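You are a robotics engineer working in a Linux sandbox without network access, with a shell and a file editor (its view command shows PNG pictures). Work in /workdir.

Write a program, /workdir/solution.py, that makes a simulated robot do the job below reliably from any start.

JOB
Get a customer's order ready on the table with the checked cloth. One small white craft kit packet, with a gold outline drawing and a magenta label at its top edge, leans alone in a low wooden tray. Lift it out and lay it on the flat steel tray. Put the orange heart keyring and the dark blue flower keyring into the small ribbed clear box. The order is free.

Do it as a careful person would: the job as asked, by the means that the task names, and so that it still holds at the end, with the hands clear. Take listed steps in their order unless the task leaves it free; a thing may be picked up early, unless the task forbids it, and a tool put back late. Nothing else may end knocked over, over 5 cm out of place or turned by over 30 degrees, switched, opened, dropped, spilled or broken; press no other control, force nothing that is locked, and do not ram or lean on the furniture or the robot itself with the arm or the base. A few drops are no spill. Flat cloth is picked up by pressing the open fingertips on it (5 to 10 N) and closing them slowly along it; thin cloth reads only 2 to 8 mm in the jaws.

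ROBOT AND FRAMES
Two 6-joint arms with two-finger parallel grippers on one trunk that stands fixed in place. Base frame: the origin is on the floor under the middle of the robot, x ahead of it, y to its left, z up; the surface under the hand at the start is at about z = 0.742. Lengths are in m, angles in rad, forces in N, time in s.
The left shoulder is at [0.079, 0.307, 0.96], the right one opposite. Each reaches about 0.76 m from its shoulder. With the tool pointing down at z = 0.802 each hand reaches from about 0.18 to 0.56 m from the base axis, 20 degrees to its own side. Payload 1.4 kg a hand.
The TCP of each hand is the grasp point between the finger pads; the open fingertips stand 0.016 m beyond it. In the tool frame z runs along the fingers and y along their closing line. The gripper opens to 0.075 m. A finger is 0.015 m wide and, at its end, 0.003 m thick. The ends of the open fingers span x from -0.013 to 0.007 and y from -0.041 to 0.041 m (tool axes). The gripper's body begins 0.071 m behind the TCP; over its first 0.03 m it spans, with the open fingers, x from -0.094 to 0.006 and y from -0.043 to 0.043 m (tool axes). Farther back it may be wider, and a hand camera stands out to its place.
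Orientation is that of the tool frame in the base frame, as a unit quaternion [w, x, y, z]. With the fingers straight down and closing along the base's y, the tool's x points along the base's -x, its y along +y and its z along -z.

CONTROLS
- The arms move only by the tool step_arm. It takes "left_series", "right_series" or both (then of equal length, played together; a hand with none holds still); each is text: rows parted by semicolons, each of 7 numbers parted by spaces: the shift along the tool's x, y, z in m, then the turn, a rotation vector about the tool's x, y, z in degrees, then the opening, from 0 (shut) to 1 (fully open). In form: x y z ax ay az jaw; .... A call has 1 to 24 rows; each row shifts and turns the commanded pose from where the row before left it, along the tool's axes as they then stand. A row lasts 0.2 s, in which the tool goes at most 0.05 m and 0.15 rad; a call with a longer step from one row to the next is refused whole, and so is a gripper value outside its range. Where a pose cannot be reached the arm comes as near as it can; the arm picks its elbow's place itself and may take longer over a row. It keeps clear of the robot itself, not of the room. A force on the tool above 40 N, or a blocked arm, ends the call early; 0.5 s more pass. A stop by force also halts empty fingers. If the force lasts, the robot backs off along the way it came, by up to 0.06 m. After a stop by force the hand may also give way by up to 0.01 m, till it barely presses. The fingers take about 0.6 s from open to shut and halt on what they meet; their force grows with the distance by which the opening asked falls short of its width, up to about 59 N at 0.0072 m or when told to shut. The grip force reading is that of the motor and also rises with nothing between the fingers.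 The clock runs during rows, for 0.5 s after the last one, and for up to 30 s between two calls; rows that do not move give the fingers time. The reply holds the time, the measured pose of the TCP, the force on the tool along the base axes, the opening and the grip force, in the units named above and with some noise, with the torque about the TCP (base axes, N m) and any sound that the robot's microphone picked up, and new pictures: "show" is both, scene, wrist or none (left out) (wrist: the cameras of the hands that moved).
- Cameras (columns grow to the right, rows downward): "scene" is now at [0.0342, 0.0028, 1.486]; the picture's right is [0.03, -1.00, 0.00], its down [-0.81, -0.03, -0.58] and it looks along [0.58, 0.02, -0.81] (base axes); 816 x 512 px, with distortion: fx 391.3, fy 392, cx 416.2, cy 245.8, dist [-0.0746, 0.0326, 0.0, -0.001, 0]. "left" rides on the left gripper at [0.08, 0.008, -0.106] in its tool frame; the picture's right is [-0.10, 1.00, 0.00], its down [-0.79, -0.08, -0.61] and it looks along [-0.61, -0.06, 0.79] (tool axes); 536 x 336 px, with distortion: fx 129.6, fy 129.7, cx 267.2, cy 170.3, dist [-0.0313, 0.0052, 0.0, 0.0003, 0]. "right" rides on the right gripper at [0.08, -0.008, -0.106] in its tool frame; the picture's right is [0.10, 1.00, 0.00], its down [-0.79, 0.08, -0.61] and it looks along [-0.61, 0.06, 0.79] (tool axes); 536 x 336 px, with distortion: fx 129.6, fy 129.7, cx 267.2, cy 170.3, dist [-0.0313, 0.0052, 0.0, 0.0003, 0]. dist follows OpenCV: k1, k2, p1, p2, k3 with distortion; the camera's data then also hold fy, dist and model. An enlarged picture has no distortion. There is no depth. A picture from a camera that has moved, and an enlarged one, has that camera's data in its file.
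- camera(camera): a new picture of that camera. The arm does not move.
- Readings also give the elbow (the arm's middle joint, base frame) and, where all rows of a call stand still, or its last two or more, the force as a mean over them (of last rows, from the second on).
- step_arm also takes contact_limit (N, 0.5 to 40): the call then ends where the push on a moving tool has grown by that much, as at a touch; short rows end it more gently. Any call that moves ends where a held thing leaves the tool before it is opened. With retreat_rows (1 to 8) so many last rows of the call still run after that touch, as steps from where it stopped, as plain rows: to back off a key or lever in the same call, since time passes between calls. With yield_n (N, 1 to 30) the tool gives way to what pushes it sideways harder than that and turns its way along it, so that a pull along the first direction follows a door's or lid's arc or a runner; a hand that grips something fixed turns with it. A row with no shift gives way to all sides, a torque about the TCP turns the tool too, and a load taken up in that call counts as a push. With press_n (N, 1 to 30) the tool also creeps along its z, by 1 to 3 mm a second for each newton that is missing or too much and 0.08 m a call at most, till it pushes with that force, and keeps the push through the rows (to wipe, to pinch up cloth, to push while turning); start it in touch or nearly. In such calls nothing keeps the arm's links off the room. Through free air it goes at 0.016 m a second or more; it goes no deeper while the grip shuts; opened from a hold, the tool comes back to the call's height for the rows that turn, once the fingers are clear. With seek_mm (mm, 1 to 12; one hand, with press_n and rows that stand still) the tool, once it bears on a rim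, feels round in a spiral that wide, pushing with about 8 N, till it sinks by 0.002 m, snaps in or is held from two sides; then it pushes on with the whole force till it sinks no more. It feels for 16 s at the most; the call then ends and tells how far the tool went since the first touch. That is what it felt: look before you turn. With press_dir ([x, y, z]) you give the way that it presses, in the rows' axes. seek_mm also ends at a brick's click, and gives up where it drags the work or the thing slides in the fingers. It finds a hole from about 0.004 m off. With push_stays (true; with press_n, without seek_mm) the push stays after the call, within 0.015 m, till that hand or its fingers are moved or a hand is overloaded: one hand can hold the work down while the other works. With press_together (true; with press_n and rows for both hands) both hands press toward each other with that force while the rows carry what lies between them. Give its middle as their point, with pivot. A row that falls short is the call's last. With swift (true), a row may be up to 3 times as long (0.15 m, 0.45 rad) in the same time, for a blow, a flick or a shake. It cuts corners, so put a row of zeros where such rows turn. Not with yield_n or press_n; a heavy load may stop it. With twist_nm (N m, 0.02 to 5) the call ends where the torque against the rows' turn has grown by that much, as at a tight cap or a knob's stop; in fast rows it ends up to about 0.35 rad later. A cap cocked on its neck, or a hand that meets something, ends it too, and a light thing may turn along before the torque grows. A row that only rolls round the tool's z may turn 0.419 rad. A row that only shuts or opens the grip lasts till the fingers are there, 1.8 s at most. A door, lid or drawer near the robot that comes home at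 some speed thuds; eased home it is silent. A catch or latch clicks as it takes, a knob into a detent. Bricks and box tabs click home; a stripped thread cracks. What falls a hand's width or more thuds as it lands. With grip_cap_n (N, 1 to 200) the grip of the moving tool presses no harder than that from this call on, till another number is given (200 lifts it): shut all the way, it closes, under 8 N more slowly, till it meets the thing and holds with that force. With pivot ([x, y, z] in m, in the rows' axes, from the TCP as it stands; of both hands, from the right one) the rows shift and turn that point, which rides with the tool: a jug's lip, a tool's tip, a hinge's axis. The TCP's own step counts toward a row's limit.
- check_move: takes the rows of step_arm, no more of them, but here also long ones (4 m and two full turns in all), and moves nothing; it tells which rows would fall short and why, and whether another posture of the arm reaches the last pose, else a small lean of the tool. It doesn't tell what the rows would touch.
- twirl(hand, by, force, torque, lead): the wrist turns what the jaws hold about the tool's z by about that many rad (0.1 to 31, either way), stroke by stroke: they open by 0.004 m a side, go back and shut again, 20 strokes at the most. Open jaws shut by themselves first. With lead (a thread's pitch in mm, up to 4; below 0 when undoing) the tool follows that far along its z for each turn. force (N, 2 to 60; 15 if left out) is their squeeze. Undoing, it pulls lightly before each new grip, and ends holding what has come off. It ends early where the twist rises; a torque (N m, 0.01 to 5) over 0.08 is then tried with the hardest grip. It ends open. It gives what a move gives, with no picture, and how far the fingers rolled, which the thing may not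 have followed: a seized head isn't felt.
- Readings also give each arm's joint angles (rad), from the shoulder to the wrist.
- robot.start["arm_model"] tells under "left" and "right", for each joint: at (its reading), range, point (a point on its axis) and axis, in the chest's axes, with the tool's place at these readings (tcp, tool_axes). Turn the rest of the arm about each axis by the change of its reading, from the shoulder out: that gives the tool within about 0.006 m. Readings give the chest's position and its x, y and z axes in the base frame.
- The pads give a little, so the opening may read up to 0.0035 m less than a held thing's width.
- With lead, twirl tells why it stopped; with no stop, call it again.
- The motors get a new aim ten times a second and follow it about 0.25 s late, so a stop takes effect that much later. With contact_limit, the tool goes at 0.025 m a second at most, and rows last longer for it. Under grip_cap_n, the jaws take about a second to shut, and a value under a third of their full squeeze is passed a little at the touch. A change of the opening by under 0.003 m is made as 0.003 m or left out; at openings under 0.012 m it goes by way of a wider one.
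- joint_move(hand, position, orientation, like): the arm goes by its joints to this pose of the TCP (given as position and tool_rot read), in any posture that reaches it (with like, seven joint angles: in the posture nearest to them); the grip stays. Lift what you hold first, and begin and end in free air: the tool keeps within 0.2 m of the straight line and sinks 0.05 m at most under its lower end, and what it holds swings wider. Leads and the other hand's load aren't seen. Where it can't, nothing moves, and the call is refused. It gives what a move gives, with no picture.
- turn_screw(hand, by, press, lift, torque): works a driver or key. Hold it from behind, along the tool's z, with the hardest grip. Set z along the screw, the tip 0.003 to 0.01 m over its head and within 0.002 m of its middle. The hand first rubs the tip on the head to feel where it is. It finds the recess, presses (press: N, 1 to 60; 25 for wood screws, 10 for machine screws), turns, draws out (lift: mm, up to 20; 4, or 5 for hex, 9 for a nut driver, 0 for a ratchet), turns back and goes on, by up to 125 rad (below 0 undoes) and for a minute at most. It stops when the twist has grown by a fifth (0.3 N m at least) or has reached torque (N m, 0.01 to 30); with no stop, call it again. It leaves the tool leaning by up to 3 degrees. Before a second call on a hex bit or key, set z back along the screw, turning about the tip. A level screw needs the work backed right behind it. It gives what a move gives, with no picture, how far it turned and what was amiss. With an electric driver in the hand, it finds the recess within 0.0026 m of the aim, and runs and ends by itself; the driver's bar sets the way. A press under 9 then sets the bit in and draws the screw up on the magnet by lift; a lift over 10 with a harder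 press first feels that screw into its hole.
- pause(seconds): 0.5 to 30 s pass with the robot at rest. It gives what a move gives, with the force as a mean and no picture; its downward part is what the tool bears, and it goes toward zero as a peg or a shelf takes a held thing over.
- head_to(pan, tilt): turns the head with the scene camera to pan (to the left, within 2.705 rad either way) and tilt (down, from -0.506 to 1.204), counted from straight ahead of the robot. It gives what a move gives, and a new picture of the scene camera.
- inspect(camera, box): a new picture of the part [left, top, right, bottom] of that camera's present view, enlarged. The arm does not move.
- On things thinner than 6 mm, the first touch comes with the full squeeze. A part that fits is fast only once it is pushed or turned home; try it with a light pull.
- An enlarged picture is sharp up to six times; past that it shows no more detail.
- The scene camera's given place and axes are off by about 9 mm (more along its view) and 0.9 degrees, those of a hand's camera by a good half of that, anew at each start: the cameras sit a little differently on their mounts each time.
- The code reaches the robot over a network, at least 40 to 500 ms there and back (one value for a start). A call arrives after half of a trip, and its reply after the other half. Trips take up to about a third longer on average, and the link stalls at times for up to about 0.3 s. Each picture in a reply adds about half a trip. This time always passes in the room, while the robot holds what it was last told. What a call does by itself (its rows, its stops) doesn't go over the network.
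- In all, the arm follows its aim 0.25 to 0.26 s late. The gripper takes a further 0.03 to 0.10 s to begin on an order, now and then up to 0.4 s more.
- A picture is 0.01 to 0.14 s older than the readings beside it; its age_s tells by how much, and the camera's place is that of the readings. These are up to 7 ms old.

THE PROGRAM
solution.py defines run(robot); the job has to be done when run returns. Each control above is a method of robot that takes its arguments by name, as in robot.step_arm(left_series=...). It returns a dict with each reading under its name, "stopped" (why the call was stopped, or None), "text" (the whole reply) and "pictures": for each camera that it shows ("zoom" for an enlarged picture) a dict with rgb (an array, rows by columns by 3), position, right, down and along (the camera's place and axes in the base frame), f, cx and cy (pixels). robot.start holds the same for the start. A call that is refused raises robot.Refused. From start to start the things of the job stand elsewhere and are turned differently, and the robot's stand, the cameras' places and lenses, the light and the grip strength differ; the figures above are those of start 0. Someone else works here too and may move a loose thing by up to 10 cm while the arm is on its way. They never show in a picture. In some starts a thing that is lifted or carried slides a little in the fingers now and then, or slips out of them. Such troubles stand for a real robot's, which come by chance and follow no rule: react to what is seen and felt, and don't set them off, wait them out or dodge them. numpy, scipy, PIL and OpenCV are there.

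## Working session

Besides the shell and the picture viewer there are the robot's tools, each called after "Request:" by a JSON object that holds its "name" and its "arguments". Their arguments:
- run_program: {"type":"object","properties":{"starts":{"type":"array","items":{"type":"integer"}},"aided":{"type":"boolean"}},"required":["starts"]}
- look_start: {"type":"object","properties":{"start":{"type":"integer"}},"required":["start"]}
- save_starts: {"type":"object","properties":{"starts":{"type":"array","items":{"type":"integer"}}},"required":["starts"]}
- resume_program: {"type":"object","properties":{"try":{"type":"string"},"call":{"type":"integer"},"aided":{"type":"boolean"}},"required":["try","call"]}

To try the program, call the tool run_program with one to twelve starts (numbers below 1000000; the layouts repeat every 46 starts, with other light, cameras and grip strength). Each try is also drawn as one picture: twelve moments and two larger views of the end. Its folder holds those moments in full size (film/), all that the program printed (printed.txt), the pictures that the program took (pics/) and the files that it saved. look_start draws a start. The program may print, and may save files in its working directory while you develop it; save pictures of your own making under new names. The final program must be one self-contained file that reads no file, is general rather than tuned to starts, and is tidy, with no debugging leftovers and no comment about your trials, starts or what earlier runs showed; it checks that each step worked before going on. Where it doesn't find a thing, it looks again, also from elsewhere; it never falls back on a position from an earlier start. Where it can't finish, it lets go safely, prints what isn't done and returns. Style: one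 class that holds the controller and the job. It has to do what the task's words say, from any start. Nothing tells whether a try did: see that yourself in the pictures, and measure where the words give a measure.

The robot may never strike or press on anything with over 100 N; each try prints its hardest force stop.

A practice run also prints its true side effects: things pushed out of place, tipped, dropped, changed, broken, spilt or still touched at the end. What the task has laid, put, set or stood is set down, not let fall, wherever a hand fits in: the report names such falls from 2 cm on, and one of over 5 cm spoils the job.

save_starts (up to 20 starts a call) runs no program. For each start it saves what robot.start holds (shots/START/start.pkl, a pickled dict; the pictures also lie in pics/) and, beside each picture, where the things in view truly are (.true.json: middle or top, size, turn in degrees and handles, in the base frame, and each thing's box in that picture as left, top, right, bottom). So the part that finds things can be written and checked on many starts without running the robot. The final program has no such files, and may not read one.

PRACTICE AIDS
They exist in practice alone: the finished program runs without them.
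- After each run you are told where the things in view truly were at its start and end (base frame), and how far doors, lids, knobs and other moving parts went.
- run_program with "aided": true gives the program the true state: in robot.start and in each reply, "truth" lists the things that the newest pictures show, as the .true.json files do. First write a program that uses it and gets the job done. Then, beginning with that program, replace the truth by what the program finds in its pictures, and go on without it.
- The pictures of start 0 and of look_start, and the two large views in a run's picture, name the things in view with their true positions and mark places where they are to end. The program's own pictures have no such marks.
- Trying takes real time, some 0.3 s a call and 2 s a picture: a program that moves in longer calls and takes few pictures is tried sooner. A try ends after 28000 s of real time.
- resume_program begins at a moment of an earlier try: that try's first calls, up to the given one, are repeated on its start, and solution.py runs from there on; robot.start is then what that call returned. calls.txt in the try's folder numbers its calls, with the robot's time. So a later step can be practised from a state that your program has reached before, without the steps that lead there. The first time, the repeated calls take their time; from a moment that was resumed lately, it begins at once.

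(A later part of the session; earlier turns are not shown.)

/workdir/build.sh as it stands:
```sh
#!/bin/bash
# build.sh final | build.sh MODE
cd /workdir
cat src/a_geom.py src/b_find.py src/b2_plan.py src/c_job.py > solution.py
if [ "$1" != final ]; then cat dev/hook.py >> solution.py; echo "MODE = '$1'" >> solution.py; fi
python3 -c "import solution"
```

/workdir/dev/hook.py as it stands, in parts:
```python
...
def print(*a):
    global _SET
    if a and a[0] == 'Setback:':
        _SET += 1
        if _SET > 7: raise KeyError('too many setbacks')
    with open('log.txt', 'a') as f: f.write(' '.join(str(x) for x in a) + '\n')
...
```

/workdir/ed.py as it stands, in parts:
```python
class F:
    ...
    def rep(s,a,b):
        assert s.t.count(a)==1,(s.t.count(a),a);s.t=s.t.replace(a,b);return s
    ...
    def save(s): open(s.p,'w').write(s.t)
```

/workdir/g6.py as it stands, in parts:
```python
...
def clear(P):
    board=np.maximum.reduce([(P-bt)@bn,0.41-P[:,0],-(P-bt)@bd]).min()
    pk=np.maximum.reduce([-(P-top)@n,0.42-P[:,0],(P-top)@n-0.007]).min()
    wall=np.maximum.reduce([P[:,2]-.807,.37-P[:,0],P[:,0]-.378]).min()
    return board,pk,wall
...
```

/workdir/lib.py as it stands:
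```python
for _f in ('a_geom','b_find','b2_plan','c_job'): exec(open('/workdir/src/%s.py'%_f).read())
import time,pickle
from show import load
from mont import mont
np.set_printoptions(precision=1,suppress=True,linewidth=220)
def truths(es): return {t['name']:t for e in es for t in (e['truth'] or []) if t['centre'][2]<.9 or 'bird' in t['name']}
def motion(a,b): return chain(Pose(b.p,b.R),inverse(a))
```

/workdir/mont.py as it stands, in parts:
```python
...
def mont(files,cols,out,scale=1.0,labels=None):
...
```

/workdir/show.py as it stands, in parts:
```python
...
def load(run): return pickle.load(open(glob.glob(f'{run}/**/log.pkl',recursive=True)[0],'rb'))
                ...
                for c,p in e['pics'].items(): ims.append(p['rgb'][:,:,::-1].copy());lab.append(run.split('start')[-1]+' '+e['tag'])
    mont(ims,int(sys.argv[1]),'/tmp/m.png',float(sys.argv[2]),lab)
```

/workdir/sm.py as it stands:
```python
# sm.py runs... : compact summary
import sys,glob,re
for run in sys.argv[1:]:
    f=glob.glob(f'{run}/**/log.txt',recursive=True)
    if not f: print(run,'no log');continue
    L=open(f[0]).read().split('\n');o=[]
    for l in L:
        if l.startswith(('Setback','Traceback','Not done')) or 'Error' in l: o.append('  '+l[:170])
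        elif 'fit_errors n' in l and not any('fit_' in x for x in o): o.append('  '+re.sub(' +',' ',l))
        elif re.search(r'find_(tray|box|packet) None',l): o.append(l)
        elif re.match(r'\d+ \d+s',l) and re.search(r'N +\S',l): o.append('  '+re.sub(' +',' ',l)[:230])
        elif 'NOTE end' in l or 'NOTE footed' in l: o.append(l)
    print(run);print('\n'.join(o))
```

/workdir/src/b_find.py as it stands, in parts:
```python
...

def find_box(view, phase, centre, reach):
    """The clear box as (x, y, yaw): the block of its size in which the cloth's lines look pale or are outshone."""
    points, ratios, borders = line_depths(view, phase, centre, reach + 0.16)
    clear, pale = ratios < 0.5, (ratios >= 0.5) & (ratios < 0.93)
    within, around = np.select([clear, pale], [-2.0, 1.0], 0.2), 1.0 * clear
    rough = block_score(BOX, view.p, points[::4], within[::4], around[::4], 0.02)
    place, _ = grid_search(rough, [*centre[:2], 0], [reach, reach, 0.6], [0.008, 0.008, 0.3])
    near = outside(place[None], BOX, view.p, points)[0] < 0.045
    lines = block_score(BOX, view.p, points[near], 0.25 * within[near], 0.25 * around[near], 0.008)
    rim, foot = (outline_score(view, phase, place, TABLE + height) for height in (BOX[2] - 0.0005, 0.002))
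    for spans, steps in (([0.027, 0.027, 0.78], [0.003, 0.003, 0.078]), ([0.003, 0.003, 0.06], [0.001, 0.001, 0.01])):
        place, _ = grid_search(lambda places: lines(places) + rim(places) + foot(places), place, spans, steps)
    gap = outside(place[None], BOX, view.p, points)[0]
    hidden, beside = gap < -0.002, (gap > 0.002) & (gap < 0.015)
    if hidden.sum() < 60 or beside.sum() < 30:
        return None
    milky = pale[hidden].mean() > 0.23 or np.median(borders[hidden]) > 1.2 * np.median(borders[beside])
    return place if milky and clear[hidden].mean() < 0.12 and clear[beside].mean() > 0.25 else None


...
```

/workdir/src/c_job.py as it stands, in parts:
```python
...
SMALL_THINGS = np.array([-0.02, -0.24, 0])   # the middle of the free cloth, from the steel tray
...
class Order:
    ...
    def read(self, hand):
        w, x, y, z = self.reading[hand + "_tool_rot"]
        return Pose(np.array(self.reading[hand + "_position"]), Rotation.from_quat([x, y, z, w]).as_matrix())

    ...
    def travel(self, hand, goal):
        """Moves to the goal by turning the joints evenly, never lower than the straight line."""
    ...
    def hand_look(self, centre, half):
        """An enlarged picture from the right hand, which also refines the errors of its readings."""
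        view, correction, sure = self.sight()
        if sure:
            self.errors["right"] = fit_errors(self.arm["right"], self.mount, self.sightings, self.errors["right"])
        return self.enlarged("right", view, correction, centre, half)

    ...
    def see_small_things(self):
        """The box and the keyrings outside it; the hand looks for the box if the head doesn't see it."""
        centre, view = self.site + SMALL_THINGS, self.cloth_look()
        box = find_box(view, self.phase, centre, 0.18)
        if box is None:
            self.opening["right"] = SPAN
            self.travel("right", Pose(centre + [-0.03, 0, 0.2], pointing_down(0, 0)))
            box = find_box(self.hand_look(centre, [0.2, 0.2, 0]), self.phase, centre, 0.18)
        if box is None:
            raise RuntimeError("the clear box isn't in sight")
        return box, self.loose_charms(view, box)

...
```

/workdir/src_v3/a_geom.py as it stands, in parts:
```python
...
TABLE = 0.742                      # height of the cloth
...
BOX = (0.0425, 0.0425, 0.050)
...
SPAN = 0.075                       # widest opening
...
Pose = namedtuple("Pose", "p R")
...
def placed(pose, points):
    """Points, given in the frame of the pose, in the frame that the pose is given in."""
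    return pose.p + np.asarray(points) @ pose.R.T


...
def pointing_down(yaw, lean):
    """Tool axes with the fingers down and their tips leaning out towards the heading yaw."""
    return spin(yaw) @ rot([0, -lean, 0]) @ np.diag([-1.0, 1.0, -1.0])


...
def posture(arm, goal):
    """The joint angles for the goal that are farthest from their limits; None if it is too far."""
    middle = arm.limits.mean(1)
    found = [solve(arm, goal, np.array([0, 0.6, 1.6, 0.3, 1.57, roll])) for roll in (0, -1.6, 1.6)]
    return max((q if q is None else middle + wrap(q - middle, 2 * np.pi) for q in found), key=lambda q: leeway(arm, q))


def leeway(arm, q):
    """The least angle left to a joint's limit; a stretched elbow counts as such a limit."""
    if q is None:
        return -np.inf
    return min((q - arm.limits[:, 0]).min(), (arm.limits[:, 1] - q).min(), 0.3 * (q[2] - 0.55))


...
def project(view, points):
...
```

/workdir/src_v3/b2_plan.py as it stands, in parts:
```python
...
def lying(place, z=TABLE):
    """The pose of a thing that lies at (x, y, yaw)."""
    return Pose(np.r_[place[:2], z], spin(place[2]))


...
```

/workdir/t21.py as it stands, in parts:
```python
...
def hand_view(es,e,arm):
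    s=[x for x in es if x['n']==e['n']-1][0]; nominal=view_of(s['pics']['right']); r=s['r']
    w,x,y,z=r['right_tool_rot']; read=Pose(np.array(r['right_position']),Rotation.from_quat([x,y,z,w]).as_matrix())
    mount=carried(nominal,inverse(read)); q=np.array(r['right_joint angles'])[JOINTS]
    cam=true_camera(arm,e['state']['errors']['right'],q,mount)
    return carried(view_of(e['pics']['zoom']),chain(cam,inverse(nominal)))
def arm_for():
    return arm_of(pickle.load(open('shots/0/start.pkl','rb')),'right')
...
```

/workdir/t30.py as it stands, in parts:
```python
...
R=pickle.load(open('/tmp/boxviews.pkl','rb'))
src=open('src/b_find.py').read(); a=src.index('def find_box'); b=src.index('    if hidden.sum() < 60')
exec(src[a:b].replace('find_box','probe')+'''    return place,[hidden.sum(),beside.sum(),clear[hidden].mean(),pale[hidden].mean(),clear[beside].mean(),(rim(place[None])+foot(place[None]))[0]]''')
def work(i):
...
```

Request:
{"name": "run_program", "arguments": {"starts": [126,140,141,142,143,144,145,146,147,148,149,150], "aided": true}}

```text
start 126: the program ran to its end; ended at 223 s after 128 calls; force stops 0; side effects: none; picture: runs/025_start126/film.png
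truly, at the start (base frame, m): bird small batik kit middle [0.53, 0.317, 0.827], turned 180.0 degrees; bun tray middle [0.5, 0.1, 0.751], turned 180.0 degrees; heart keyring middle [0.403, -0.105, 0.745], turned -73.0 degrees; ribbed clear box middle [0.525, -0.2, 0.767], turned -119.0 degrees; flower keyring middle [0.521, -0.06, 0.745], turned -124.0 degrees; wooden small kit tray middle [0.51, 0.32, 0.82], turned 180.0 degrees; heart keyring middle [0.688, -0.036, 0.949], turned -141.0 degrees; star keyring middle [0.735, -0.094, 0.949], turned -141.0 degrees; star keyring middle [0.689, -0.038, 1.169], turned -141.0 degrees; wooden big kit tray middle [0.685, 0.615, 1.03], turned 180.0 degrees
truly, at the end (base frame, m): bird small batik kit middle [0.509, 0.087, 0.758], turned 90.0 degrees; bun tray middle [0.5, 0.101, 0.751], turned -180.0 degrees; heart keyring middle [0.523, -0.201, 0.749], turned -120.0 degrees; ribbed clear box middle [0.525, -0.2, 0.767], turned -119.0 degrees; flower keyring middle [0.521, -0.212, 0.755], turned -158.0 degrees; wooden small kit tray middle [0.51, 0.319, 0.82], turned 180.0 degrees; wooden big kit tray middle [0.685, 0.615, 1.03], turned 180.0 degrees

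start 140: the program ran to its end; ended at 195 s after 126 calls; force stops 0; side effects: none; picture: runs/025_start140/film.png
truly, at the start (base frame, m): bird small batik kit middle [0.58, 0.267, 0.827], turned 180.0 degrees; bun tray middle [0.55, 0.05, 0.751], turned 180.0 degrees; heart keyring middle [0.446, -0.171, 0.745], turned 135.0 degrees; ribbed clear box middle [0.535, -0.279, 0.767], turned -120.0 degrees; flower keyring middle [0.56, -0.12, 0.745], turned 73.0 degrees; wooden small kit tray middle [0.56, 0.27, 0.82], turned 180.0 degrees; heart keyring middle [0.738, -0.086, 0.949], turned -141.0 degrees
truly, at the end (base frame, m): bird small batik kit middle [0.544, 0.04, 0.764], turned 90.0 degrees; bun tray middle [0.549, 0.05, 0.751], turned 180.0 degrees; heart keyring middle [0.534, -0.28, 0.749], turned 57.0 degrees; ribbed clear box middle [0.535, -0.279, 0.767], turned -119.0 degrees; flower keyring middle [0.537, -0.27, 0.755], turned 23.0 degrees; wooden small kit tray middle [0.56, 0.269, 0.82], turned 180.0 degrees

start 141: the program ran to its end; ended at 214 s after 122 calls; force stops 0; side effects: none; picture: runs/025_start141/film.png
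truly, at the start (base frame, m): bird small batik kit middle [0.58, 0.267, 0.827], turned 180.0 degrees; bun tray middle [0.55, 0.05, 0.751], turned 180.0 degrees; heart keyring middle [0.506, -0.151, 0.745], turned -55.0 degrees; ribbed clear box middle [0.475, -0.27, 0.767], turned 144.0 degrees; flower keyring middle [0.596, -0.202, 0.745], turned 135.0 degrees; wooden small kit tray middle [0.56, 0.27, 0.82], turned 180.0 degrees
truly, at the end (base frame, m): bird small batik kit middle [0.553, 0.043, 0.764], turned 90.0 degrees; bun tray middle [0.549, 0.05, 0.751], turned 180.0 degrees; heart keyring middle [0.473, -0.271, 0.749], turned -126.0 degrees; ribbed clear box middle [0.474, -0.271, 0.767], turned 145.0 degrees; flower keyring middle [0.467, -0.272, 0.756], turned 89.0 degrees; wooden small kit tray middle [0.56, 0.27, 0.82], turned 180.0 degrees

start 142: the program ran to its end; ended at 198 s after 122 calls; force stops 0; side effects: none; picture: runs/025_start142/film.png
truly, at the start (base frame, m): bird small batik kit middle [0.579, 0.217, 0.827], turned 180.0 degrees; bun tray middle [0.55, 0.0, 0.751], turned 180.0 degrees; heart keyring middle [0.463, -0.156, 0.745], turned -121.0 degrees; ribbed clear box middle [0.476, -0.26, 0.767], turned 86.0 degrees; flower keyring middle [0.587, -0.259, 0.745], turned -3.0 degrees; wooden small kit tray middle [0.56, 0.22, 0.82], turned 180.0 degrees; heart keyring middle [0.738, -0.136, 0.949], turned -141.0 degrees; wooden big kit tray middle [0.735, 0.515, 1.03], turned 180.0 degrees
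truly, at the end (base frame, m): bird small batik kit middle [0.549, -0.016, 0.759], turned 89.0 degrees; bun tray middle [0.55, 0.0, 0.751], turned 180.0 degrees; heart keyring middle [0.473, -0.259, 0.749], turned -90.0 degrees; ribbed clear box middle [0.476, -0.26, 0.767], turned 86.0 degrees; flower keyring middle [0.48, -0.255, 0.755], turned -52.0 degrees; wooden small kit tray middle [0.56, 0.22, 0.82], turned 180.0 degrees

start 143: the program ran to its end; ended at 270 s after 137 calls; force stops 0; side effects: none; picture: runs/025_start143/film.png
truly, at the start (base frame, m): bird small batik kit middle [0.53, 0.267, 0.827], turned 180.0 degrees; bun tray middle [0.5, 0.05, 0.751], turned 180.0 degrees; heart keyring middle [0.421, -0.158, 0.745], turned 19.0 degrees; ribbed clear box middle [0.525, -0.281, 0.767], turned 161.0 degrees; flower keyring middle [0.514, -0.136, 0.745], turned 157.0 degrees; wooden small kit tray middle [0.51, 0.27, 0.82], turned 180.0 degrees; heart keyring middle [0.688, -0.086, 0.949], turned -141.0 degrees; wooden big kit tray middle [0.685, 0.565, 1.03], turned 180.0 degrees; star keyring middle [0.735, -0.144, 0.949], turned -141.0 degrees; star keyring middle [0.689, -0.088, 1.169], turned -141.0 degrees; flower large batik kit middle [0.685, 0.519, 1.111], turned 180.0 degrees; fish large batik kit middle [0.685, 0.527, 1.106], turned 180.0 degrees; butterfly large batik kit middle [0.685, 0.536, 1.104], turned 180.0 degrees; turtle large batik kit middle [0.685, 0.51, 1.119], turned 180.0 degrees
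truly, at the end (base frame, m): bird small batik kit middle [0.508, 0.044, 0.764], turned 89.0 degrees; bun tray middle [0.499, 0.05, 0.751], turned 180.0 degrees; heart keyring middle [0.528, -0.281, 0.749], turned 162.0 degrees; ribbed clear box middle [0.525, -0.281, 0.767], turned 161.0 degrees; flower keyring middle [0.523, -0.278, 0.756], turned 70.0 degrees; wooden small kit tray middle [0.51, 0.27, 0.82], turned 180.0 degrees; wooden big kit tray middle [0.685, 0.565, 1.03], turned 180.0 degrees; butterfly large batik kit middle [0.685, 0.536, 1.104], turned 180.0 degrees; fish large batik kit middle [0.685, 0.527, 1.106], turned 180.0 degrees; flower large batik kit middle [0.685, 0.519, 1.111], turned 180.0 degrees; turtle large batik kit middle [0.685, 0.51, 1.119], turned 180.0 degrees

start 144: the program ran to its end; ended at 183 s after 124 calls; force stops 0; side effects: none; picture: runs/025_start144/film.png
truly, at the start (base frame, m): bird small batik kit middle [0.529, 0.217, 0.827], turned 180.0 degrees; bun tray middle [0.5, 0.0, 0.751], turned 180.0 degrees; heart keyring middle [0.368, -0.153, 0.745], turned 63.0 degrees; ribbed clear box middle [0.427, -0.254, 0.767], turned -174.0 degrees; flower keyring middle [0.542, -0.156, 0.745], turned -1.0 degrees; heart keyring middle [0.688, -0.136, 0.949], turned -141.0 degrees; wooden small kit tray middle [0.51, 0.22, 0.82], turned 180.0 degrees; wooden big kit tray middle [0.685, 0.515, 1.03], turned 180.0 degrees; star keyring middle [0.735, -0.194, 0.949], turned -141.0 degrees; butterfly large batik kit middle [0.685, 0.486, 1.104], turned 180.0 degrees; fish large batik kit middle [0.685, 0.477, 1.106], turned 180.0 degrees; flower large batik kit middle [0.685, 0.469, 1.111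], turned 180.0 degrees; turtle large batik kit middle [0.685, 0.46, 1.119], turned 180.0 degrees; pegboard stand middle [0.756, -0.205, 1.06], turned 129.0 degrees
truly, at the end (base frame, m): bird small batik kit middle [0.503, -0.009, 0.764], turned 89.0 degrees; bun tray middle [0.5, 0.0, 0.751], turned 180.0 degrees; heart keyring middle [0.421, -0.254, 0.749], turned 99.0 degrees; ribbed clear box middle [0.427, -0.254, 0.767], turned -174.0 degrees; flower keyring middle [0.426, -0.25, 0.756], turned -41.0 degrees; wooden big kit tray middle [0.685, 0.515, 1.03], turned 180.0 degrees; wooden small kit tray middle [0.51, 0.22, 0.82], turned 180.0 degrees; butterfly large batik kit middle [0.685, 0.486, 1.104], turned 180.0 degrees; fish large batik kit middle [0.685, 0.477, 1.106], turned 180.0 degrees; flower large batik kit middle [0.685, 0.469, 1.111], turned 180.0 degrees; turtle large batik kit middle [0.685, 0.46, 1.119], turned 180.0 degrees

start 145: the program ran to its end; ended at 230 s after 122 calls; force stops 0; side effects: none; picture: runs/025_start145/film.png
truly, at the start (base frame, m): bird small batik kit middle [0.58, 0.317, 0.827], turned 180.0 degrees; bun tray middle [0.55, 0.1, 0.751], turned 180.0 degrees; heart keyring middle [0.446, -0.076, 0.745], turned 86.0 degrees; ribbed clear box middle [0.453, -0.227, 0.767], turned 99.0 degrees; flower keyring middle [0.592, -0.038, 0.745], turned -99.0 degrees; wooden small kit tray middle [0.56, 0.32, 0.82], turned 180.0 degrees
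truly, at the end (base frame, m): bird small batik kit middle [0.56, 0.092, 0.764], turned 89.0 degrees; bun tray middle [0.548, 0.1, 0.751], turned 180.0 degrees; heart keyring middle [0.447, -0.229, 0.749], turned 96.0 degrees; ribbed clear box middle [0.451, -0.227, 0.767], turned 99.0 degrees; flower keyring middle [0.45, -0.227, 0.756], turned -82.0 degrees; wooden small kit tray middle [0.56, 0.316, 0.82], turned -180.0 degrees

start 146: the program ran to its end; ended at 189 s after 111 calls; force stops 0; side effects: none; picture: runs/025_start146/film.png
truly, at the start (base frame, m): bird small batik kit middle [0.53, 0.267, 0.827], turned 180.0 degrees; bun tray middle [0.5, 0.05, 0.751], turned 180.0 degrees; heart keyring middle [0.442, -0.126, 0.745], turned -149.0 degrees; ribbed clear box middle [0.382, -0.298, 0.767], turned -120.0 degrees; flower keyring middle [0.542, -0.193, 0.745], turned -49.0 degrees; wooden small kit tray middle [0.51, 0.27, 0.82], turned 180.0 degrees; heart keyring middle [0.688, -0.086, 0.949], turned -141.0 degrees; star keyring middle [0.735, -0.144, 0.949], turned -141.0 degrees; wooden big kit tray middle [0.685, 0.565, 1.03], turned 180.0 degrees; star keyring middle [0.689, -0.088, 1.169], turned -141.0 degrees; flower large batik kit middle [0.685, 0.519, 1.111], turned 180.0 degrees; fish large batik kit middle [0.685, 0.527, 1.106], turned 180.0 degrees; turtle large batik kit middle [0.685, 0.51, 1.119], turned 180.0 degrees; butterfly large batik kit middle [0.685, 0.536, 1.104], turned 180.0 degrees; pegboard stand middle [0.756, -0.155, 1.06], turned 129.0 degrees; flower keyring middle [0.778, -0.2, 0.949], turned -141.0 degrees
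truly, at the end (base frame, m): bird small batik kit middle [0.505, 0.042, 0.764], turned 90.0 degrees; bun tray middle [0.5, 0.05, 0.751], turned 180.0 degrees; heart keyring middle [0.379, -0.296, 0.749], turned -117.0 degrees; ribbed clear box middle [0.382, -0.298, 0.767], turned -120.0 degrees; flower keyring middle [0.38, -0.299, 0.755], turned -122.0 degrees; wooden small kit tray middle [0.51, 0.27, 0.82], turned 180.0 degrees; wooden big kit tray middle [0.685, 0.565, 1.03], turned 180.0 degrees; butterfly large batik kit middle [0.685, 0.536, 1.104], turned 180.0 degrees; fish large batik kit middle [0.685, 0.527, 1.106], turned 180.0 degrees; flower large batik kit middle [0.685, 0.519, 1.111], turned 180.0 degrees; turtle large batik kit middle [0.685, 0.51, 1.119], turned 180.0 degrees

start 147: the program ran to its end; ended at 214 s after 126 calls; force stops 0; side effects: none; picture: runs/025_start147/film.png
truly, at the start (base frame, m): bird small batik kit middle [0.58, 0.267, 0.827], turned 180.0 degrees; bun tray middle [0.55, 0.05, 0.751], turned 180.0 degrees; heart keyring middle [0.482, -0.123, 0.745], turned 168.0 degrees; ribbed clear box middle [0.535, -0.275, 0.767], turned 106.0 degrees; flower keyring middle [0.596, -0.092, 0.745], turned -76.0 degrees; wooden small kit tray middle [0.56, 0.27, 0.82], turned 180.0 degrees
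truly, at the end (base frame, m): bird small batik kit middle [0.549, 0.045, 0.761], turned 91.0 degrees; bun tray middle [0.548, 0.049, 0.751], turned 180.0 degrees; heart keyring middle [0.536, -0.282, 0.749], turned -163.0 degrees; ribbed clear box middle [0.535, -0.275, 0.767], turned 106.0 degrees; flower keyring middle [0.54, -0.285, 0.756], turned -114.0 degrees; wooden small kit tray middle [0.56, 0.269, 0.82], turned 180.0 degrees

start 148: the program ran to its end; ended at 226 s after 129 calls; force stops 0; side effects: none; picture: runs/025_start148/film.png
truly, at the start (base frame, m): bird small batik kit middle [0.579, 0.217, 0.827], turned 180.0 degrees; bun tray middle [0.55, 0.0, 0.751], turned 180.0 degrees; heart keyring middle [0.412, -0.175, 0.745], turned -128.0 degrees; ribbed clear box middle [0.571, -0.332, 0.767], turned -26.0 degrees; flower keyring middle [0.581, -0.155, 0.745], turned 166.0 degrees; wooden small kit tray middle [0.56, 0.22, 0.82], turned 180.0 degrees
truly, at the end (base frame, m): bird small batik kit middle [0.557, -0.003, 0.761], turned 91.0 degrees; bun tray middle [0.55, 0.0, 0.751], turned 180.0 degrees; heart keyring middle [0.574, -0.332, 0.749], turned -115.0 degrees; ribbed clear box middle [0.571, -0.332, 0.767], turned -26.0 degrees; flower keyring middle [0.57, -0.333, 0.756], turned 99.0 degrees; wooden small kit tray middle [0.56, 0.22, 0.82], turned 180.0 degrees

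start 149: the program ran to its end; ended at 258 s after 124 calls; force stops 0; side effects: none; picture: runs/025_start149/film.png
truly, at the start (base frame, m): bird small batik kit middle [0.58, 0.317, 0.827], turned 180.0 degrees; bun tray middle [0.55, 0.1, 0.751], turned 180.0 degrees; heart keyring middle [0.456, -0.133, 0.745], turned 37.0 degrees; ribbed clear box middle [0.54, -0.243, 0.767], turned -96.0 degrees; flower keyring middle [0.545, -0.06, 0.745], turned -130.0 degrees; wooden small kit tray middle [0.56, 0.32, 0.82], turned 180.0 degrees
truly, at the end (base frame, m): bird small batik kit middle [0.547, 0.09, 0.764], turned 90.0 degrees; bun tray middle [0.549, 0.1, 0.751], turned 180.0 degrees; heart keyring middle [0.602, -0.203, 0.749], turned -95.0 degrees; ribbed clear box middle [0.6, -0.198, 0.767], turned -95.0 degrees; flower keyring middle [0.6, -0.207, 0.756], turned -133.0 degrees; wooden small kit tray middle [0.56, 0.32, 0.82], turned 180.0 degrees

start 150: the program ran to its end; ended at 223 s after 135 calls; force stops 0; side effects: none; picture: runs/025_start150/film.png
truly, at the start (base frame, m): bird small batik kit middle [0.579, 0.217, 0.827], turned 180.0 degrees; bun tray middle [0.55, 0.0, 0.751], turned 180.0 degrees; heart keyring middle [0.442, -0.222, 0.745], turned -88.0 degrees; ribbed clear box middle [0.547, -0.33, 0.767], turned 177.0 degrees; flower keyring middle [0.54, -0.188, 0.745], turned -75.0 degrees; wooden small kit tray middle [0.56, 0.22, 0.82], turned 180.0 degrees; heart keyring middle [0.738, -0.136, 0.949], turned -141.0 degrees; wooden big kit tray middle [0.735, 0.515, 1.03], turned 180.0 degrees
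truly, at the end (base frame, m): bird small batik kit middle [0.559, -0.009, 0.764], turned 90.0 degrees; bun tray middle [0.55, 0.0, 0.751], turned 180.0 degrees; heart keyring middle [0.548, -0.33, 0.749], turned -94.0 degrees; ribbed clear box middle [0.547, -0.33, 0.767], turned 177.0 degrees; flower keyring middle [0.546, -0.331, 0.756], turned -96.0 degrees; wooden small kit tray middle [0.56, 0.219, 0.82], turned 180.0 degrees
```

```bash
cd /workdir && python3 sm.py runs/025_* | grep -v -e fit_errors -e NOTE | paste -sd' ' | fold -w 220; ./build.sh kh
```

```text
runs/025_start126   Setback: the fingers missed the orange heart keyring runs/025_start140 runs/025_start141 runs/025_start142 runs/025_start143   Setback: the fingers missed the orange heart keyring runs/025_start144 ru
ns/025_start145 runs/025_start146 runs/025_start147 runs/025_start148   Setback: the fingers missed the orange heart keyring runs/025_start149 runs/025_start150   58 95s follow<rise<drop_charm r [ 530.3 -185.1 834.6] F [
3. 1. 0.] open 17.7 0N stopped in row 3 (right hand): the held thing left the tool; the commanded pose is now the measured one   Setback: the right hand was stopped: stopped in row 3 (right hand): the held thing left the
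 tool; the commanded pose is now the measured one
```

Request:
{"name": "run_program", "arguments": {"starts": [151,152,153,154,155], "aided": true}}

```text
start 151: the program ran to its end; ended at 117 s after 85 calls; force stops 0; side effects: none; picture: runs/026_start151/film.png
truly, at the start (base frame, m): bird small batik kit middle [0.479, 0.217, 0.827], turned 180.0 degrees; bun tray middle [0.45, 0.0, 0.751], turned 180.0 degrees; heart keyring middle [0.314, -0.272, 0.745], turned -22.0 degrees; ribbed clear box middle [0.437, -0.333, 0.767], turned -131.0 degrees; flower keyring middle [0.493, -0.198, 0.745], turned 33.0 degrees; wooden small kit tray middle [0.46, 0.22, 0.82], turned 180.0 degrees; wooden big kit tray middle [0.635, 0.515, 1.03], turned 180.0 degrees; fish large batik kit middle [0.635, 0.477, 1.106], turned 180.0 degrees; flower large batik kit middle [0.635, 0.469, 1.111], turned 180.0 degrees; butterfly large batik kit middle [0.635, 0.486, 1.104], turned 180.0 degrees; heart keyring middle [0.638, -0.136, 0.949], turned -141.0 degrees; turtle large batik kit middle [0.635, 0.46, 1.119], turned 180.0 degrees; star keyring middle [0.685, -0.194, 0.949], turned -141.0 degrees; star keyring middle [0.639, -0.138, 1.169], turned -141.0 degrees; framed drawing middle [0.7, 0.275, 0.93], turned 118.0 degrees; pegboard stand middle [0.706, -0.205, 1.06], turned 129.0 degrees
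truly, at the end (base frame, m): bird small batik kit middle [0.479, 0.217, 0.827], turned 180.0 degrees; bun tray middle [0.45, 0.0, 0.751], turned 180.0 degrees; heart keyring middle [0.435, -0.33, 0.749], turned -93.0 degrees; ribbed clear box middle [0.437, -0.333, 0.767], turned -131.0 degrees; flower keyring middle [0.432, -0.328, 0.756], turned 51.0 degrees; heart keyring middle [0.638, -0.136, 0.949], turned -141.0 degrees; star keyring middle [0.685, -0.194, 0.949], turned -141.0 degrees; flower keyring middle [0.728, -0.25, 0.949], turned -141.0 degrees; pegboard stand middle [0.706, -0.205, 1.06], turned 129.0 degrees; star keyring middle [0.639, -0.138, 1.169], turned -141.0 degrees; wooden big kit tray middle [0.635, 0.515, 1.03], turned 180.0 degrees; butterfly large batik kit middle [0.635, 0.486, 1.104], turned 180.0 degrees; fish large batik kit middle [0.635, 0.477, 1.106], turned 180.0 degrees; wooden small kit tray middle [0.46, 0.22, 0.82], turned 180.0 degrees; flower large batik kit middle [0.635, 0.469, 1.111], turned 180.0 degrees; turtle large batik kit middle [0.635, 0.46, 1.119], turned 180.0 degrees

start 152: the program ran to its end; ended at 196 s after 123 calls; force stops 0; side effects: none; picture: runs/026_start152/film.png
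truly, at the start (base frame, m): bird small batik kit middle [0.579, 0.217, 0.827], turned 180.0 degrees; bun tray middle [0.55, 0.0, 0.751], turned 180.0 degrees; heart keyring middle [0.426, -0.189, 0.745], turned -107.0 degrees; ribbed clear box middle [0.45, -0.279, 0.767], turned -83.0 degrees; flower keyring middle [0.573, -0.149, 0.745], turned 160.0 degrees; wooden small kit tray middle [0.56, 0.22, 0.82], turned 180.0 degrees; heart keyring middle [0.738, -0.136, 0.949], turned -141.0 degrees
truly, at the end (base frame, m): bird small batik kit middle [0.579, 0.217, 0.827], turned 180.0 degrees; bun tray middle [0.55, 0.0, 0.751], turned 180.0 degrees; heart keyring middle [0.421, -0.19, 0.745], turned -106.0 degrees; ribbed clear box middle [0.451, -0.284, 0.767], turned -83.0 degrees; flower keyring middle [0.574, -0.153, 0.745], turned 158.0 degrees; heart keyring middle [0.738, -0.136, 0.949], turned -141.0 degrees; star keyring middle [0.785, -0.194, 0.949], turned -141.0 degrees; flower keyring middle [0.828, -0.25, 0.949], turned -141.0 degrees; wooden small kit tray middle [0.56, 0.22, 0.82], turned 180.0 degrees; pegboard stand middle [0.806, -0.205, 1.06], turned 129.0 degrees; star keyring middle [0.739, -0.138, 1.169], turned -141.0 degrees

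start 153: the program ran to its end; ended at 147 s after 99 calls; force stops 0; side effects: none; picture: runs/026_start153/film.png
truly, at the start (base frame, m): bird small batik kit middle [0.53, 0.317, 0.827], turned 180.0 degrees; bun tray middle [0.5, 0.1, 0.751], turned 180.0 degrees; heart keyring middle [0.389, -0.097, 0.745], turned -72.0 degrees; ribbed clear box middle [0.468, -0.258, 0.767], turned 109.0 degrees; flower keyring middle [0.528, -0.102, 0.745], turned -108.0 degrees; wooden small kit tray middle [0.51, 0.32, 0.82], turned 180.0 degrees; heart keyring middle [0.688, -0.036, 0.949], turned -141.0 degrees; star keyring middle [0.735, -0.094, 0.949], turned -141.0 degrees; wooden big kit tray middle [0.685, 0.615, 1.03], turned 180.0 degrees; star keyring middle [0.689, -0.038, 1.169], turned -141.0 degrees; turtle large batik kit middle [0.685, 0.56, 1.119], turned 180.0 degrees; flower large batik kit middle [0.685, 0.569, 1.111], turned 180.0 degrees; fish large batik kit middle [0.685, 0.577, 1.106], turned 180.0 degrees; butterfly large batik kit middle [0.685, 0.586, 1.104], turned 180.0 degrees
truly, at the end (base frame, m): bird small batik kit middle [0.53, 0.317, 0.827], turned 180.0 degrees; bun tray middle [0.5, 0.1, 0.751], turned 180.0 degrees; heart keyring middle [0.465, -0.26, 0.749], turned -69.0 degrees; ribbed clear box middle [0.468, -0.258, 0.767], turned 109.0 degrees; flower keyring middle [0.464, -0.261, 0.756], turned -66.0 degrees; heart keyring middle [0.688, -0.036, 0.949], turned -141.0 degrees; star keyring middle [0.735, -0.094, 0.949], turned -141.0 degrees; flower keyring middle [0.778, -0.15, 0.949], turned -141.0 degrees; pegboard stand middle [0.756, -0.105, 1.06], turned 129.0 degrees; star keyring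 middle [0.689, -0.038, 1.169], turned -141.0 degrees; wooden small kit tray middle [0.51, 0.32, 0.82], turned 180.0 degrees; heart keyring middle [0.778, -0.148, 1.169], turned -141.0 degrees; wooden big kit tray middle [0.685, 0.615, 1.03], turned 180.0 degrees; turtle large batik kit middle [0.685, 0.56, 1.119], turned 180.0 degrees; flower large batik kit middle [0.685, 0.569, 1.111], turned 180.0 degrees; star keyring middle [0.825, -0.206, 1.169], turned -141.0 degrees

start 154: the program ran to its end; ended at 67 s after 38 calls; force stops 0; side effects: none; picture: runs/026_start154/film.png
truly, at the start (base frame, m): bird small batik kit middle [0.58, 0.267, 0.827], turned 180.0 degrees; bun tray middle [0.55, 0.05, 0.751], turned 180.0 degrees; heart keyring middle [0.417, -0.154, 0.745], turned 46.0 degrees; ribbed clear box middle [0.503, -0.297, 0.767], turned -67.0 degrees; flower keyring middle [0.577, -0.117, 0.745], turned -107.0 degrees; wooden small kit tray middle [0.56, 0.27, 0.82], turned 180.0 degrees
truly, at the end (base frame, m): bird small batik kit middle [0.58, 0.267, 0.827], turned 180.0 degrees; bun tray middle [0.55, 0.05, 0.751], turned 180.0 degrees; heart keyring middle [0.417, -0.154, 0.745], turned 46.0 degrees; ribbed clear box middle [0.503, -0.297, 0.767], turned -67.0 degrees; flower keyring middle [0.577, -0.117, 0.745], turned -107.0 degrees; wooden small kit tray middle [0.56, 0.27, 0.82], turned 180.0 degrees

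start 155: the program ran to its end; ended at 174 s after 103 calls; force stops 0; side effects: none; picture: runs/026_start155/film.png
truly, at the start (base frame, m): bird small batik kit middle [0.479, 0.217, 0.827], turned 180.0 degrees; bun tray middle [0.45, 0.0, 0.751], turned 180.0 degrees; heart keyring middle [0.317, -0.204, 0.745], turned -161.0 degrees; ribbed clear box middle [0.425, -0.351, 0.767], turned 117.0 degrees; flower keyring middle [0.478, -0.184, 0.745], turned -17.0 degrees; wooden small kit tray middle [0.46, 0.22, 0.82], turned 180.0 degrees; heart keyring middle [0.638, -0.136, 0.949], turned -141.0 degrees; wooden big kit tray middle [0.635, 0.515, 1.03], turned 180.0 degrees; fish large batik kit middle [0.635, 0.477, 1.106], turned 180.0 degrees; flower large batik kit middle [0.635, 0.469, 1.111], turned 180.0 degrees; butterfly large batik kit middle [0.635, 0.486, 1.104], turned 180.0 degrees; turtle large batik kit middle [0.635, 0.46, 1.119], turned 180.0 degrees; star keyring middle [0.685, -0.194, 0.949], turned -141.0 degrees; star keyring middle [0.639, -0.138, 1.169], turned -141.0 degrees; pegboard stand middle [0.706, -0.205, 1.06], turned 129.0 degrees; flower keyring middle [0.728, -0.25, 0.949], turned -141.0 degrees
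truly, at the end (base frame, m): bird small batik kit middle [0.479, 0.217, 0.827], turned 180.0 degrees; bun tray middle [0.45, 0.0, 0.751], turned 180.0 degrees; heart keyring middle [0.421, -0.352, 0.749], turned -59.0 degrees; ribbed clear box middle [0.425, -0.351, 0.767], turned 117.0 degrees; flower keyring middle [0.426, -0.351, 0.755], turned -69.0 degrees; heart keyring middle [0.638, -0.136, 0.949], turned -141.0 degrees; star keyring middle [0.685, -0.194, 0.949], turned -141.0 degrees; flower keyring middle [0.728, -0.25, 0.949], turned -141.0 degrees; pegboard stand middle [0.706, -0.205, 1.06], turned 129.0 degrees; star keyring middle [0.639, -0.138, 1.169], turned -141.0 degrees; wooden big kit tray middle [0.635, 0.515, 1.03], turned 180.0 degrees; wooden small kit tray middle [0.46, 0.22, 0.82], turned 180.0 degrees; butterfly large batik kit middle [0.635, 0.486, 1.104], turned 180.0 degrees; fish large batik kit middle [0.635, 0.477, 1.106], turned 180.0 degrees; flower large batik kit middle [0.635, 0.469, 1.111], turned 180.0 degrees; turtle large batik kit middle [0.635, 0.46, 1.119], turned 180.0 degrees
```

```bash
cd /workdir && for s in 152 154; do echo == $s; grep -v -e fit_errors -e settle runs/026_start$s/log.txt | cut -c1-200 | sed -n '27,62p'; done
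```

```text
== 152
   find_charm flower[ 541.  -141.2  243. ]
   squares_off [ 1. -0.]
22 39s follow<travel<park r [ 251.4 -515.   971.2] F [ 2. -0. -0.] open 75.0 0N  
23 41s follow<travel<park r [ 200.5 -520.6  981.3] F [ 2. -5.  2.] open 75.0 0N  
   (head blinded)
   LEEWAY -0.00 right travel<see_small_things<stow [ 4. 52. 37. 88. 88.  6.]
   LEEWAY -0.02 right travel<see_small_things<stow [ 6. 54. 34. 89. 88.  7.]
25 45s follow<travel<see_small_things r [ 538.1 -237.5  937.3] F [-14.  -2.  -6.] open 75.0 0N  
   find_box [ 726. -287.    0.]
   find_charm heart[ 428.4 -187.7  343.8]
   find_charm flower[ 588.7 -141.4  249. ]
28 50s follow<travel<pick_charm r [ 430.2 -187.4  827.5] F [10.  2. -2.] open 65.1 0N  
   find_charm heart[ 429.4 -187.7  346.1]
32 53s follow<pick_charm<stow r [ 433.2 -188.2  758.8] F [4. 1. 4.] open 65.1 0N  
33 55s grip<pick_charm<stow r [ 432.4 -188.9  758.8] F [-0.  0.  3.] open 43.0 21N  
34 56s follow<rise<drop_charm r [ 430.8 -189.4  833.5] F [-4. -1. -2.] open 43.0 20N  
35 58s grip<holding<stow r [ 431.7 -189.1  833.6] F [ 2.  0. -1.] open 43.0 26N  
36 59s follow<travel<put_back r [ 431.5 -188.4  833.6] F [-0.  0. -1.] open 43.0 26N  
37 61s follow<put_back<stow r [ 431.  -189.3  760.9] F [ 0. -1.  2.] open 43.0 26N  
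38 62s grip<put_back<stow r [ 429.4 -189.8  759.1] F [-4. -1.  0.] open 55.0 0N  
Setback: the right hand can't reach that far
39 63s follow<rise<park r [ 426.9 -190.9  870.8] F [-0. -0. -2.] open 55.0 0N  
40 66s follow<travel<park r [ 201.4 -523.3  983.9] F [ 0. -1. -1.] open 55.0 0N  
   (head blinded)
   LEEWAY -0.00 right travel<see_small_things<stow [ 1. 50. 39. 88. 88.  6.]
   LEEWAY -0.01 right travel<see_small_things<stow [ 4. 52. 37. 88. 88.  6.]
   LEEWAY -0.03 right travel<see_small_things<stow [ 6. 54. 33. 89. 88.  7.]
42 71s follow<travel<see_small_things r [ 539.5 -235.7  936.4] F [-6. -1. -3.] open 75.0 0N  
   find_box None
Setback: the clear box isn't in sight
45 77s follow<travel<park r [ 199.8 -519.9  980.7] F [ 3. -5.  1.] open 75.0 0N  
   (head blinded)
   LEEWAY -0.01 right travel<see_small_things<stow [ 1. 51. 38. 89. 88.  6.]
   LEEWAY -0.02 right travel<see_small_things<stow [ 4. 52. 36. 89. 88.  6.]
   LEEWAY -0.04 right travel<see_small_things<stow [ 6. 55. 32. 90. 88.  7.]
47 81s follow<travel<see_small_things r [ 539.2 -236.2  937.2] F [-12.  -2.  -5.] open 75.0 0N  
== 154
   find_charm heart[ 422.4 -157.9  135.2]
   find_charm flower[ 565.3 -110.3  180. ]
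   squares_off [0. 0.]
23 52s follow<travel<park r [ 254.8 -508.8  970.6] F [ 3. -3.  1.] open 75.1 0N  
24 54s follow<travel<park r [ 199.3 -520.   979.6] F [ 4. -5.  3.] open 75.1 0N  
   (head blinded)
Setback: the right hand can't reach that far
   (head blinded)
Setback: the right hand can't reach that far
   (head blinded)
Setback: the right hand can't reach that far
   (head blinded)
Setback: the right hand can't reach that far
   (head blinded)
Setback: the right hand can't reach that far
   (head blinded)
Setback: the right hand can't reach that far
   (head blinded)
Setback: the right hand can't reach that far
   (head blinded)
Traceback (most recent call last):
  File "solution.py", line 1230, in attempt
    step(*arguments)
    ~~~~^^^^^^^^^^^^
  File "solution.py", line 1057, in stow
    box, places = self.see_small_things()
                  ~~~~~~~~~~~~~~~~~~~~~^^
  File "solution.py", line 935, in see_small_things
    self.travel("right", Pose(centre + [-0.03, 0, 0.2], pointing_down(0, 0)))
    ~~~~~~~~~~~^^^^^^^^^^^^^^^^^^^^^^^^^^^^^^^^^^^^^^^^^^^^^^^^^^^^^^^^^^^^^^
  File "solution.py", line 794, in travel
    raise RuntimeError(f"the {hand} hand can't reach that far")
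RuntimeError: the right hand can't reach that far

During handling of the above exception, another exception occurred:
```

```bash
cd /workdir && cat > /tmp/a.py <<'E'
from t21 import *
np.set_printoptions(precision=2)
src=open('src/b_find.py').read(); a=src.index('def find_box'); b=src.index('    if hidden.sum() < 60')
exec(src[a:b].replace('find_box','probe')+'''    return place,[hidden.sum(),beside.sum(),clear[hidden].mean(),pale[hidden].mean(),clear[beside].mean(),(rim(place[None])+foot(place[None]))[0]]''')
arm=arm_for(); ims=[]
for run in ['026_start151','026_start152','026_start153','026_start155','024_start126']:
    try: es=load('runs/'+run)
    except Exception: continue
    for e in [e for e in es if e['tag']=='see_small_things' and 'zoom' in e['pics'] and e['pics']['zoom']['position'][2]<1.3][-2:]:
        v=hand_view(es,e,arm); p,s=probe(v,e['state']['phase'],lying(e['state']['tray']).p+SMALL_THINGS,.18); print(run,e['n'],1e3*p[:2],np.array(s))
        im=v.rgb[:,:,::-1].copy()
        for z in (0,.05):
            cv2.polylines(im,[project(v,placed(lying(p),[[BOX[0],BOX[1],z],[-BOX[0],BOX[1],z],[-BOX[0],-BOX[1],z],[BOX[0],-BOX[1],z]])).astype(np.int32)],True,(0,0,255))
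        ims.append(im)
mont(ims[:6],3,'/tmp/m.png',.6)
E
python3 /tmp/a.py
```

```text
026_start151 79 [ 448. -339.] [274.   189.     0.01   0.66   0.91  47.78]
026_start151 84 [ 448. -339.] [274.   189.     0.01   0.66   0.91  45.76]
026_start152 88 [ 718. -287.] [380.   222.     0.01   0.72   0.51  62.93]
026_start152 109 [ 726. -286.] [334.   157.     0.     0.66   0.37  49.82]
026_start153 93 [ 462. -266.] [290.   162.     0.     0.67   0.98  65.79]
026_start153 98 [ 462. -265.] [292.   159.     0.     0.68   1.    64.64]
026_start155 97 [ 568. -276.] [240.    78.     0.     0.8    0.17  32.55]
026_start155 102 [ 568. -276.] [239.    75.     0.03   0.77   0.19  32.24]
024_start126 84 [ 596. -154.] [321.   187.     0.     0.62   0.    46.99]
024_start126 89 [ 595. -153.] [320.   191.     0.     0.61   0.    50.6 ]
```

View /tmp/m.png

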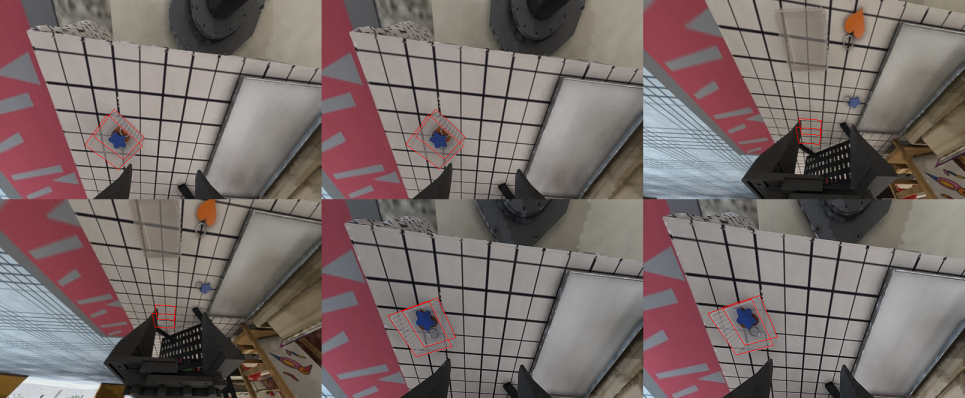

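```bash
cd /workdir && cat > /tmp/a.py <<'E'
from t21 import *
np.set_printoptions(precision=2)
arm=arm_for()
stands=[(x,y) for x in (.45,.5,.55) for y in (0,.05,.1)]
for off in [(-.06,-.36,.17),(-.06,-.36,.14),(-.04,-.36,.14),(-.08,-.36,.14),(-.08,-.38,.16)]:
  for yaw in (-.8,-1.2,-1.57):
    for lean in (0,.1,.2):
        l=[leeway(arm,posture(arm,Pose(np.array([x,y,TABLE])+off,pointing_down(yaw,lean)))) for x,y in stands]
        if min(l)>.1: print(off,yaw,lean,round(min(l),2),placed(Pose(np.array(off),pointing_down(yaw,lean)),[.08,0,-.106]))
import re,glob
P=[]
for f in glob.glob('runs/02*/log.txt'):
    t=open(f).read(); a=re.search(r'find_tray \[\s*(\S+)\s+(\S+)',t)
    if '026_' in f or not a: continue
    for m in re.finditer(r'find_box \[\s*(\S+)\s+(\S+)',t): P.append([float(m[k])-float(a[k]) for k in (1,2)])
print(np.percentile(P,[0,2,10,50,90,98,100],axis=0))
E
python3 /tmp/a.py
```

```text
(-0.06, -0.36, 0.17) -0.8 0 0.1 [-0.12 -0.3   0.28]
(-0.06, -0.36, 0.17) -0.8 0.1 0.16 [-0.12 -0.3   0.27]
(-0.06, -0.36, 0.17) -0.8 0.2 0.2 [-0.13 -0.29  0.26]
(-0.06, -0.36, 0.17) -1.2 0 0.14 [-0.09 -0.29  0.28]
(-0.06, -0.36, 0.17) -1.2 0.1 0.17 [-0.09 -0.28  0.27]
(-0.06, -0.36, 0.17) -1.2 0.2 0.2 [-0.1  -0.27  0.26]
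(-0.06, -0.36, 0.17) -1.57 0 0.18 [-0.06 -0.28  0.28]
(-0.06, -0.36, 0.17) -1.57 0.1 0.19 [-0.06 -0.27  0.27]
(-0.06, -0.36, 0.17) -1.57 0.2 0.19 [-0.06 -0.26  0.26]
(-0.06, -0.36, 0.14) -0.8 0 0.14 [-0.12 -0.3   0.25]
(-0.06, -0.36, 0.14) -0.8 0.1 0.19 [-0.12 -0.3   0.24]
(-0.06, -0.36, 0.14) -0.8 0.2 0.23 [-0.13 -0.29  0.23]
(-0.06, -0.36, 0.14) -1.2 0 0.17 [-0.09 -0.29  0.25]
(-0.06, -0.36, 0.14) -1.2 0.1 0.2 [-0.09 -0.28  0.24]
(-0.06, -0.36, 0.14) -1.2 0.2 0.23 [-0.1  -0.27  0.23]
(-0.06, -0.36, 0.14) -1.57 0 0.21 [-0.06 -0.28  0.25]
(-0.06, -0.36, 0.14) -1.57 0.1 0.22 [-0.06 -0.27  0.24]
(-0.06, -0.36, 0.14) -1.57 0.2 0.22 [-0.06 -0.26  0.23]
(-0.04, -0.36, 0.14) -0.8 0.1 0.14 [-0.1  -0.3   0.24]
(-0.04, -0.36, 0.14) -0.8 0.2 0.19 [-0.11 -0.29  0.23]
(-0.04, -0.36, 0.14) -1.2 0 0.12 [-0.07 -0.29  0.25]
(-0.04, -0.36, 0.14) -1.2 0.1 0.15 [-0.07 -0.28  0.24]
(-0.04, -0.36, 0.14) -1.2 0.2 0.18 [-0.08 -0.27  0.23]
(-0.04, -0.36, 0.14) -1.57 0 0.16 [-0.04 -0.28  0.25]
(-0.04, -0.36, 0.14) -1.57 0.1 0.17 [-0.04 -0.27  0.24]
(-0.04, -0.36, 0.14) -1.57 0.2 0.18 [-0.04 -0.26  0.23]
(-0.08, -0.36, 0.14) -0.8 0 0.19 [-0.14 -0.3   0.25]
(-0.08, -0.36, 0.14) -0.8 0.1 0.23 [-0.14 -0.3   0.24]
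(-0.08, -0.36, 0.14) -0.8 0.2 0.27 [-0.15 -0.29  0.23]
(-0.08, -0.36, 0.14) -1.2 0 0.22 [-0.11 -0.29  0.25]
(-0.08, -0.36, 0.14) -1.2 0.1 0.24 [-0.11 -0.28  0.24]
(-0.08, -0.36, 0.14) -1.2 0.2 0.27 [-0.12 -0.27  0.23]
(-0.08, -0.36, 0.14) -1.57 0 0.25 [-0.08 -0.28  0.25]
(-0.08, -0.36, 0.14) -1.57 0.1 0.26 [-0.08 -0.27  0.24]
(-0.08, -0.36, 0.14) -1.57 0.2 0.26 [-0.08 -0.26  0.23]
(-0.08, -0.38, 0.16) -0.8 0 0.16 [-0.14 -0.32  0.27]
(-0.08, -0.38, 0.16) -0.8 0.1 0.21 [-0.14 -0.32  0.26]
(-0.08, -0.38, 0.16) -0.8 0.2 0.25 [-0.15 -0.31  0.25]
(-0.08, -0.38, 0.16) -1.2 0 0.19 [-0.11 -0.31  0.27]
(-0.08, -0.38, 0.16) -1.2 0.1 0.22 [-0.11 -0.3   0.26]
(-0.08, -0.38, 0.16) -1.2 0.2 0.24 [-0.12 -0.29  0.25]
(-0.08, -0.38, 0.16) -1.57 0 0.22 [-0.08 -0.3   0.27]
(-0.08, -0.38, 0.16) -1.57 0.1 0.23 [-0.08 -0.29  0.26]
(-0.08, -0.38, 0.16) -1.57 0.2 0.24 [-0.08 -0.28  0.25]
[[-120. -406.]
 [-116. -381.]
 [ -95. -351.]
 [ -18. -330.]
 [  29. -302.]
 [  33. -260.]
 [ 120. -253.]]
```

```bash
cd /workdir && python3 - <<'E'
from ed import F
F('src/c_job.py').rep('''            self.opening["right"] = SPAN
            self.travel("right", Pose(centre + [-0.03, 0, 0.2], pointing_down(0, 0)))
            box = find_box(self.hand_look(centre, [0.2, 0.2, 0]), self.phase, centre, 0.18)
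''','''            centre, self.opening["right"] = centre + [-0.02, -0.07, 0], SPAN
            self.travel("right", Pose(centre + [0, -0.08, 0.17], pointing_down(-np.pi / 2, 0.1)))
            box = find_box(self.hand_look(centre, [0.15, 0.15, 0]), self.phase, centre, 0.1)
''').save()
from lib import *
from t21 import arm_for
arm=arm_for()
print([round(leeway(arm,posture(arm,Pose(np.array([x,y,TABLE])+SMALL_THINGS+[-.02,-.15,.17],pointing_down(-np.pi/2,.1)))),2) for x in (.45,.5,.55,.57) for y in (-.02,.05,.1)])
E
./build.sh kh
```

```text
[np.float64(0.31), np.float64(0.34), np.float64(0.35), np.float64(0.22), np.float64(0.26), np.float64(0.26), np.float64(0.1), np.float64(0.15), np.float64(0.16), np.float64(0.02), np.float64(0.08), np.float64(0.1)]
```

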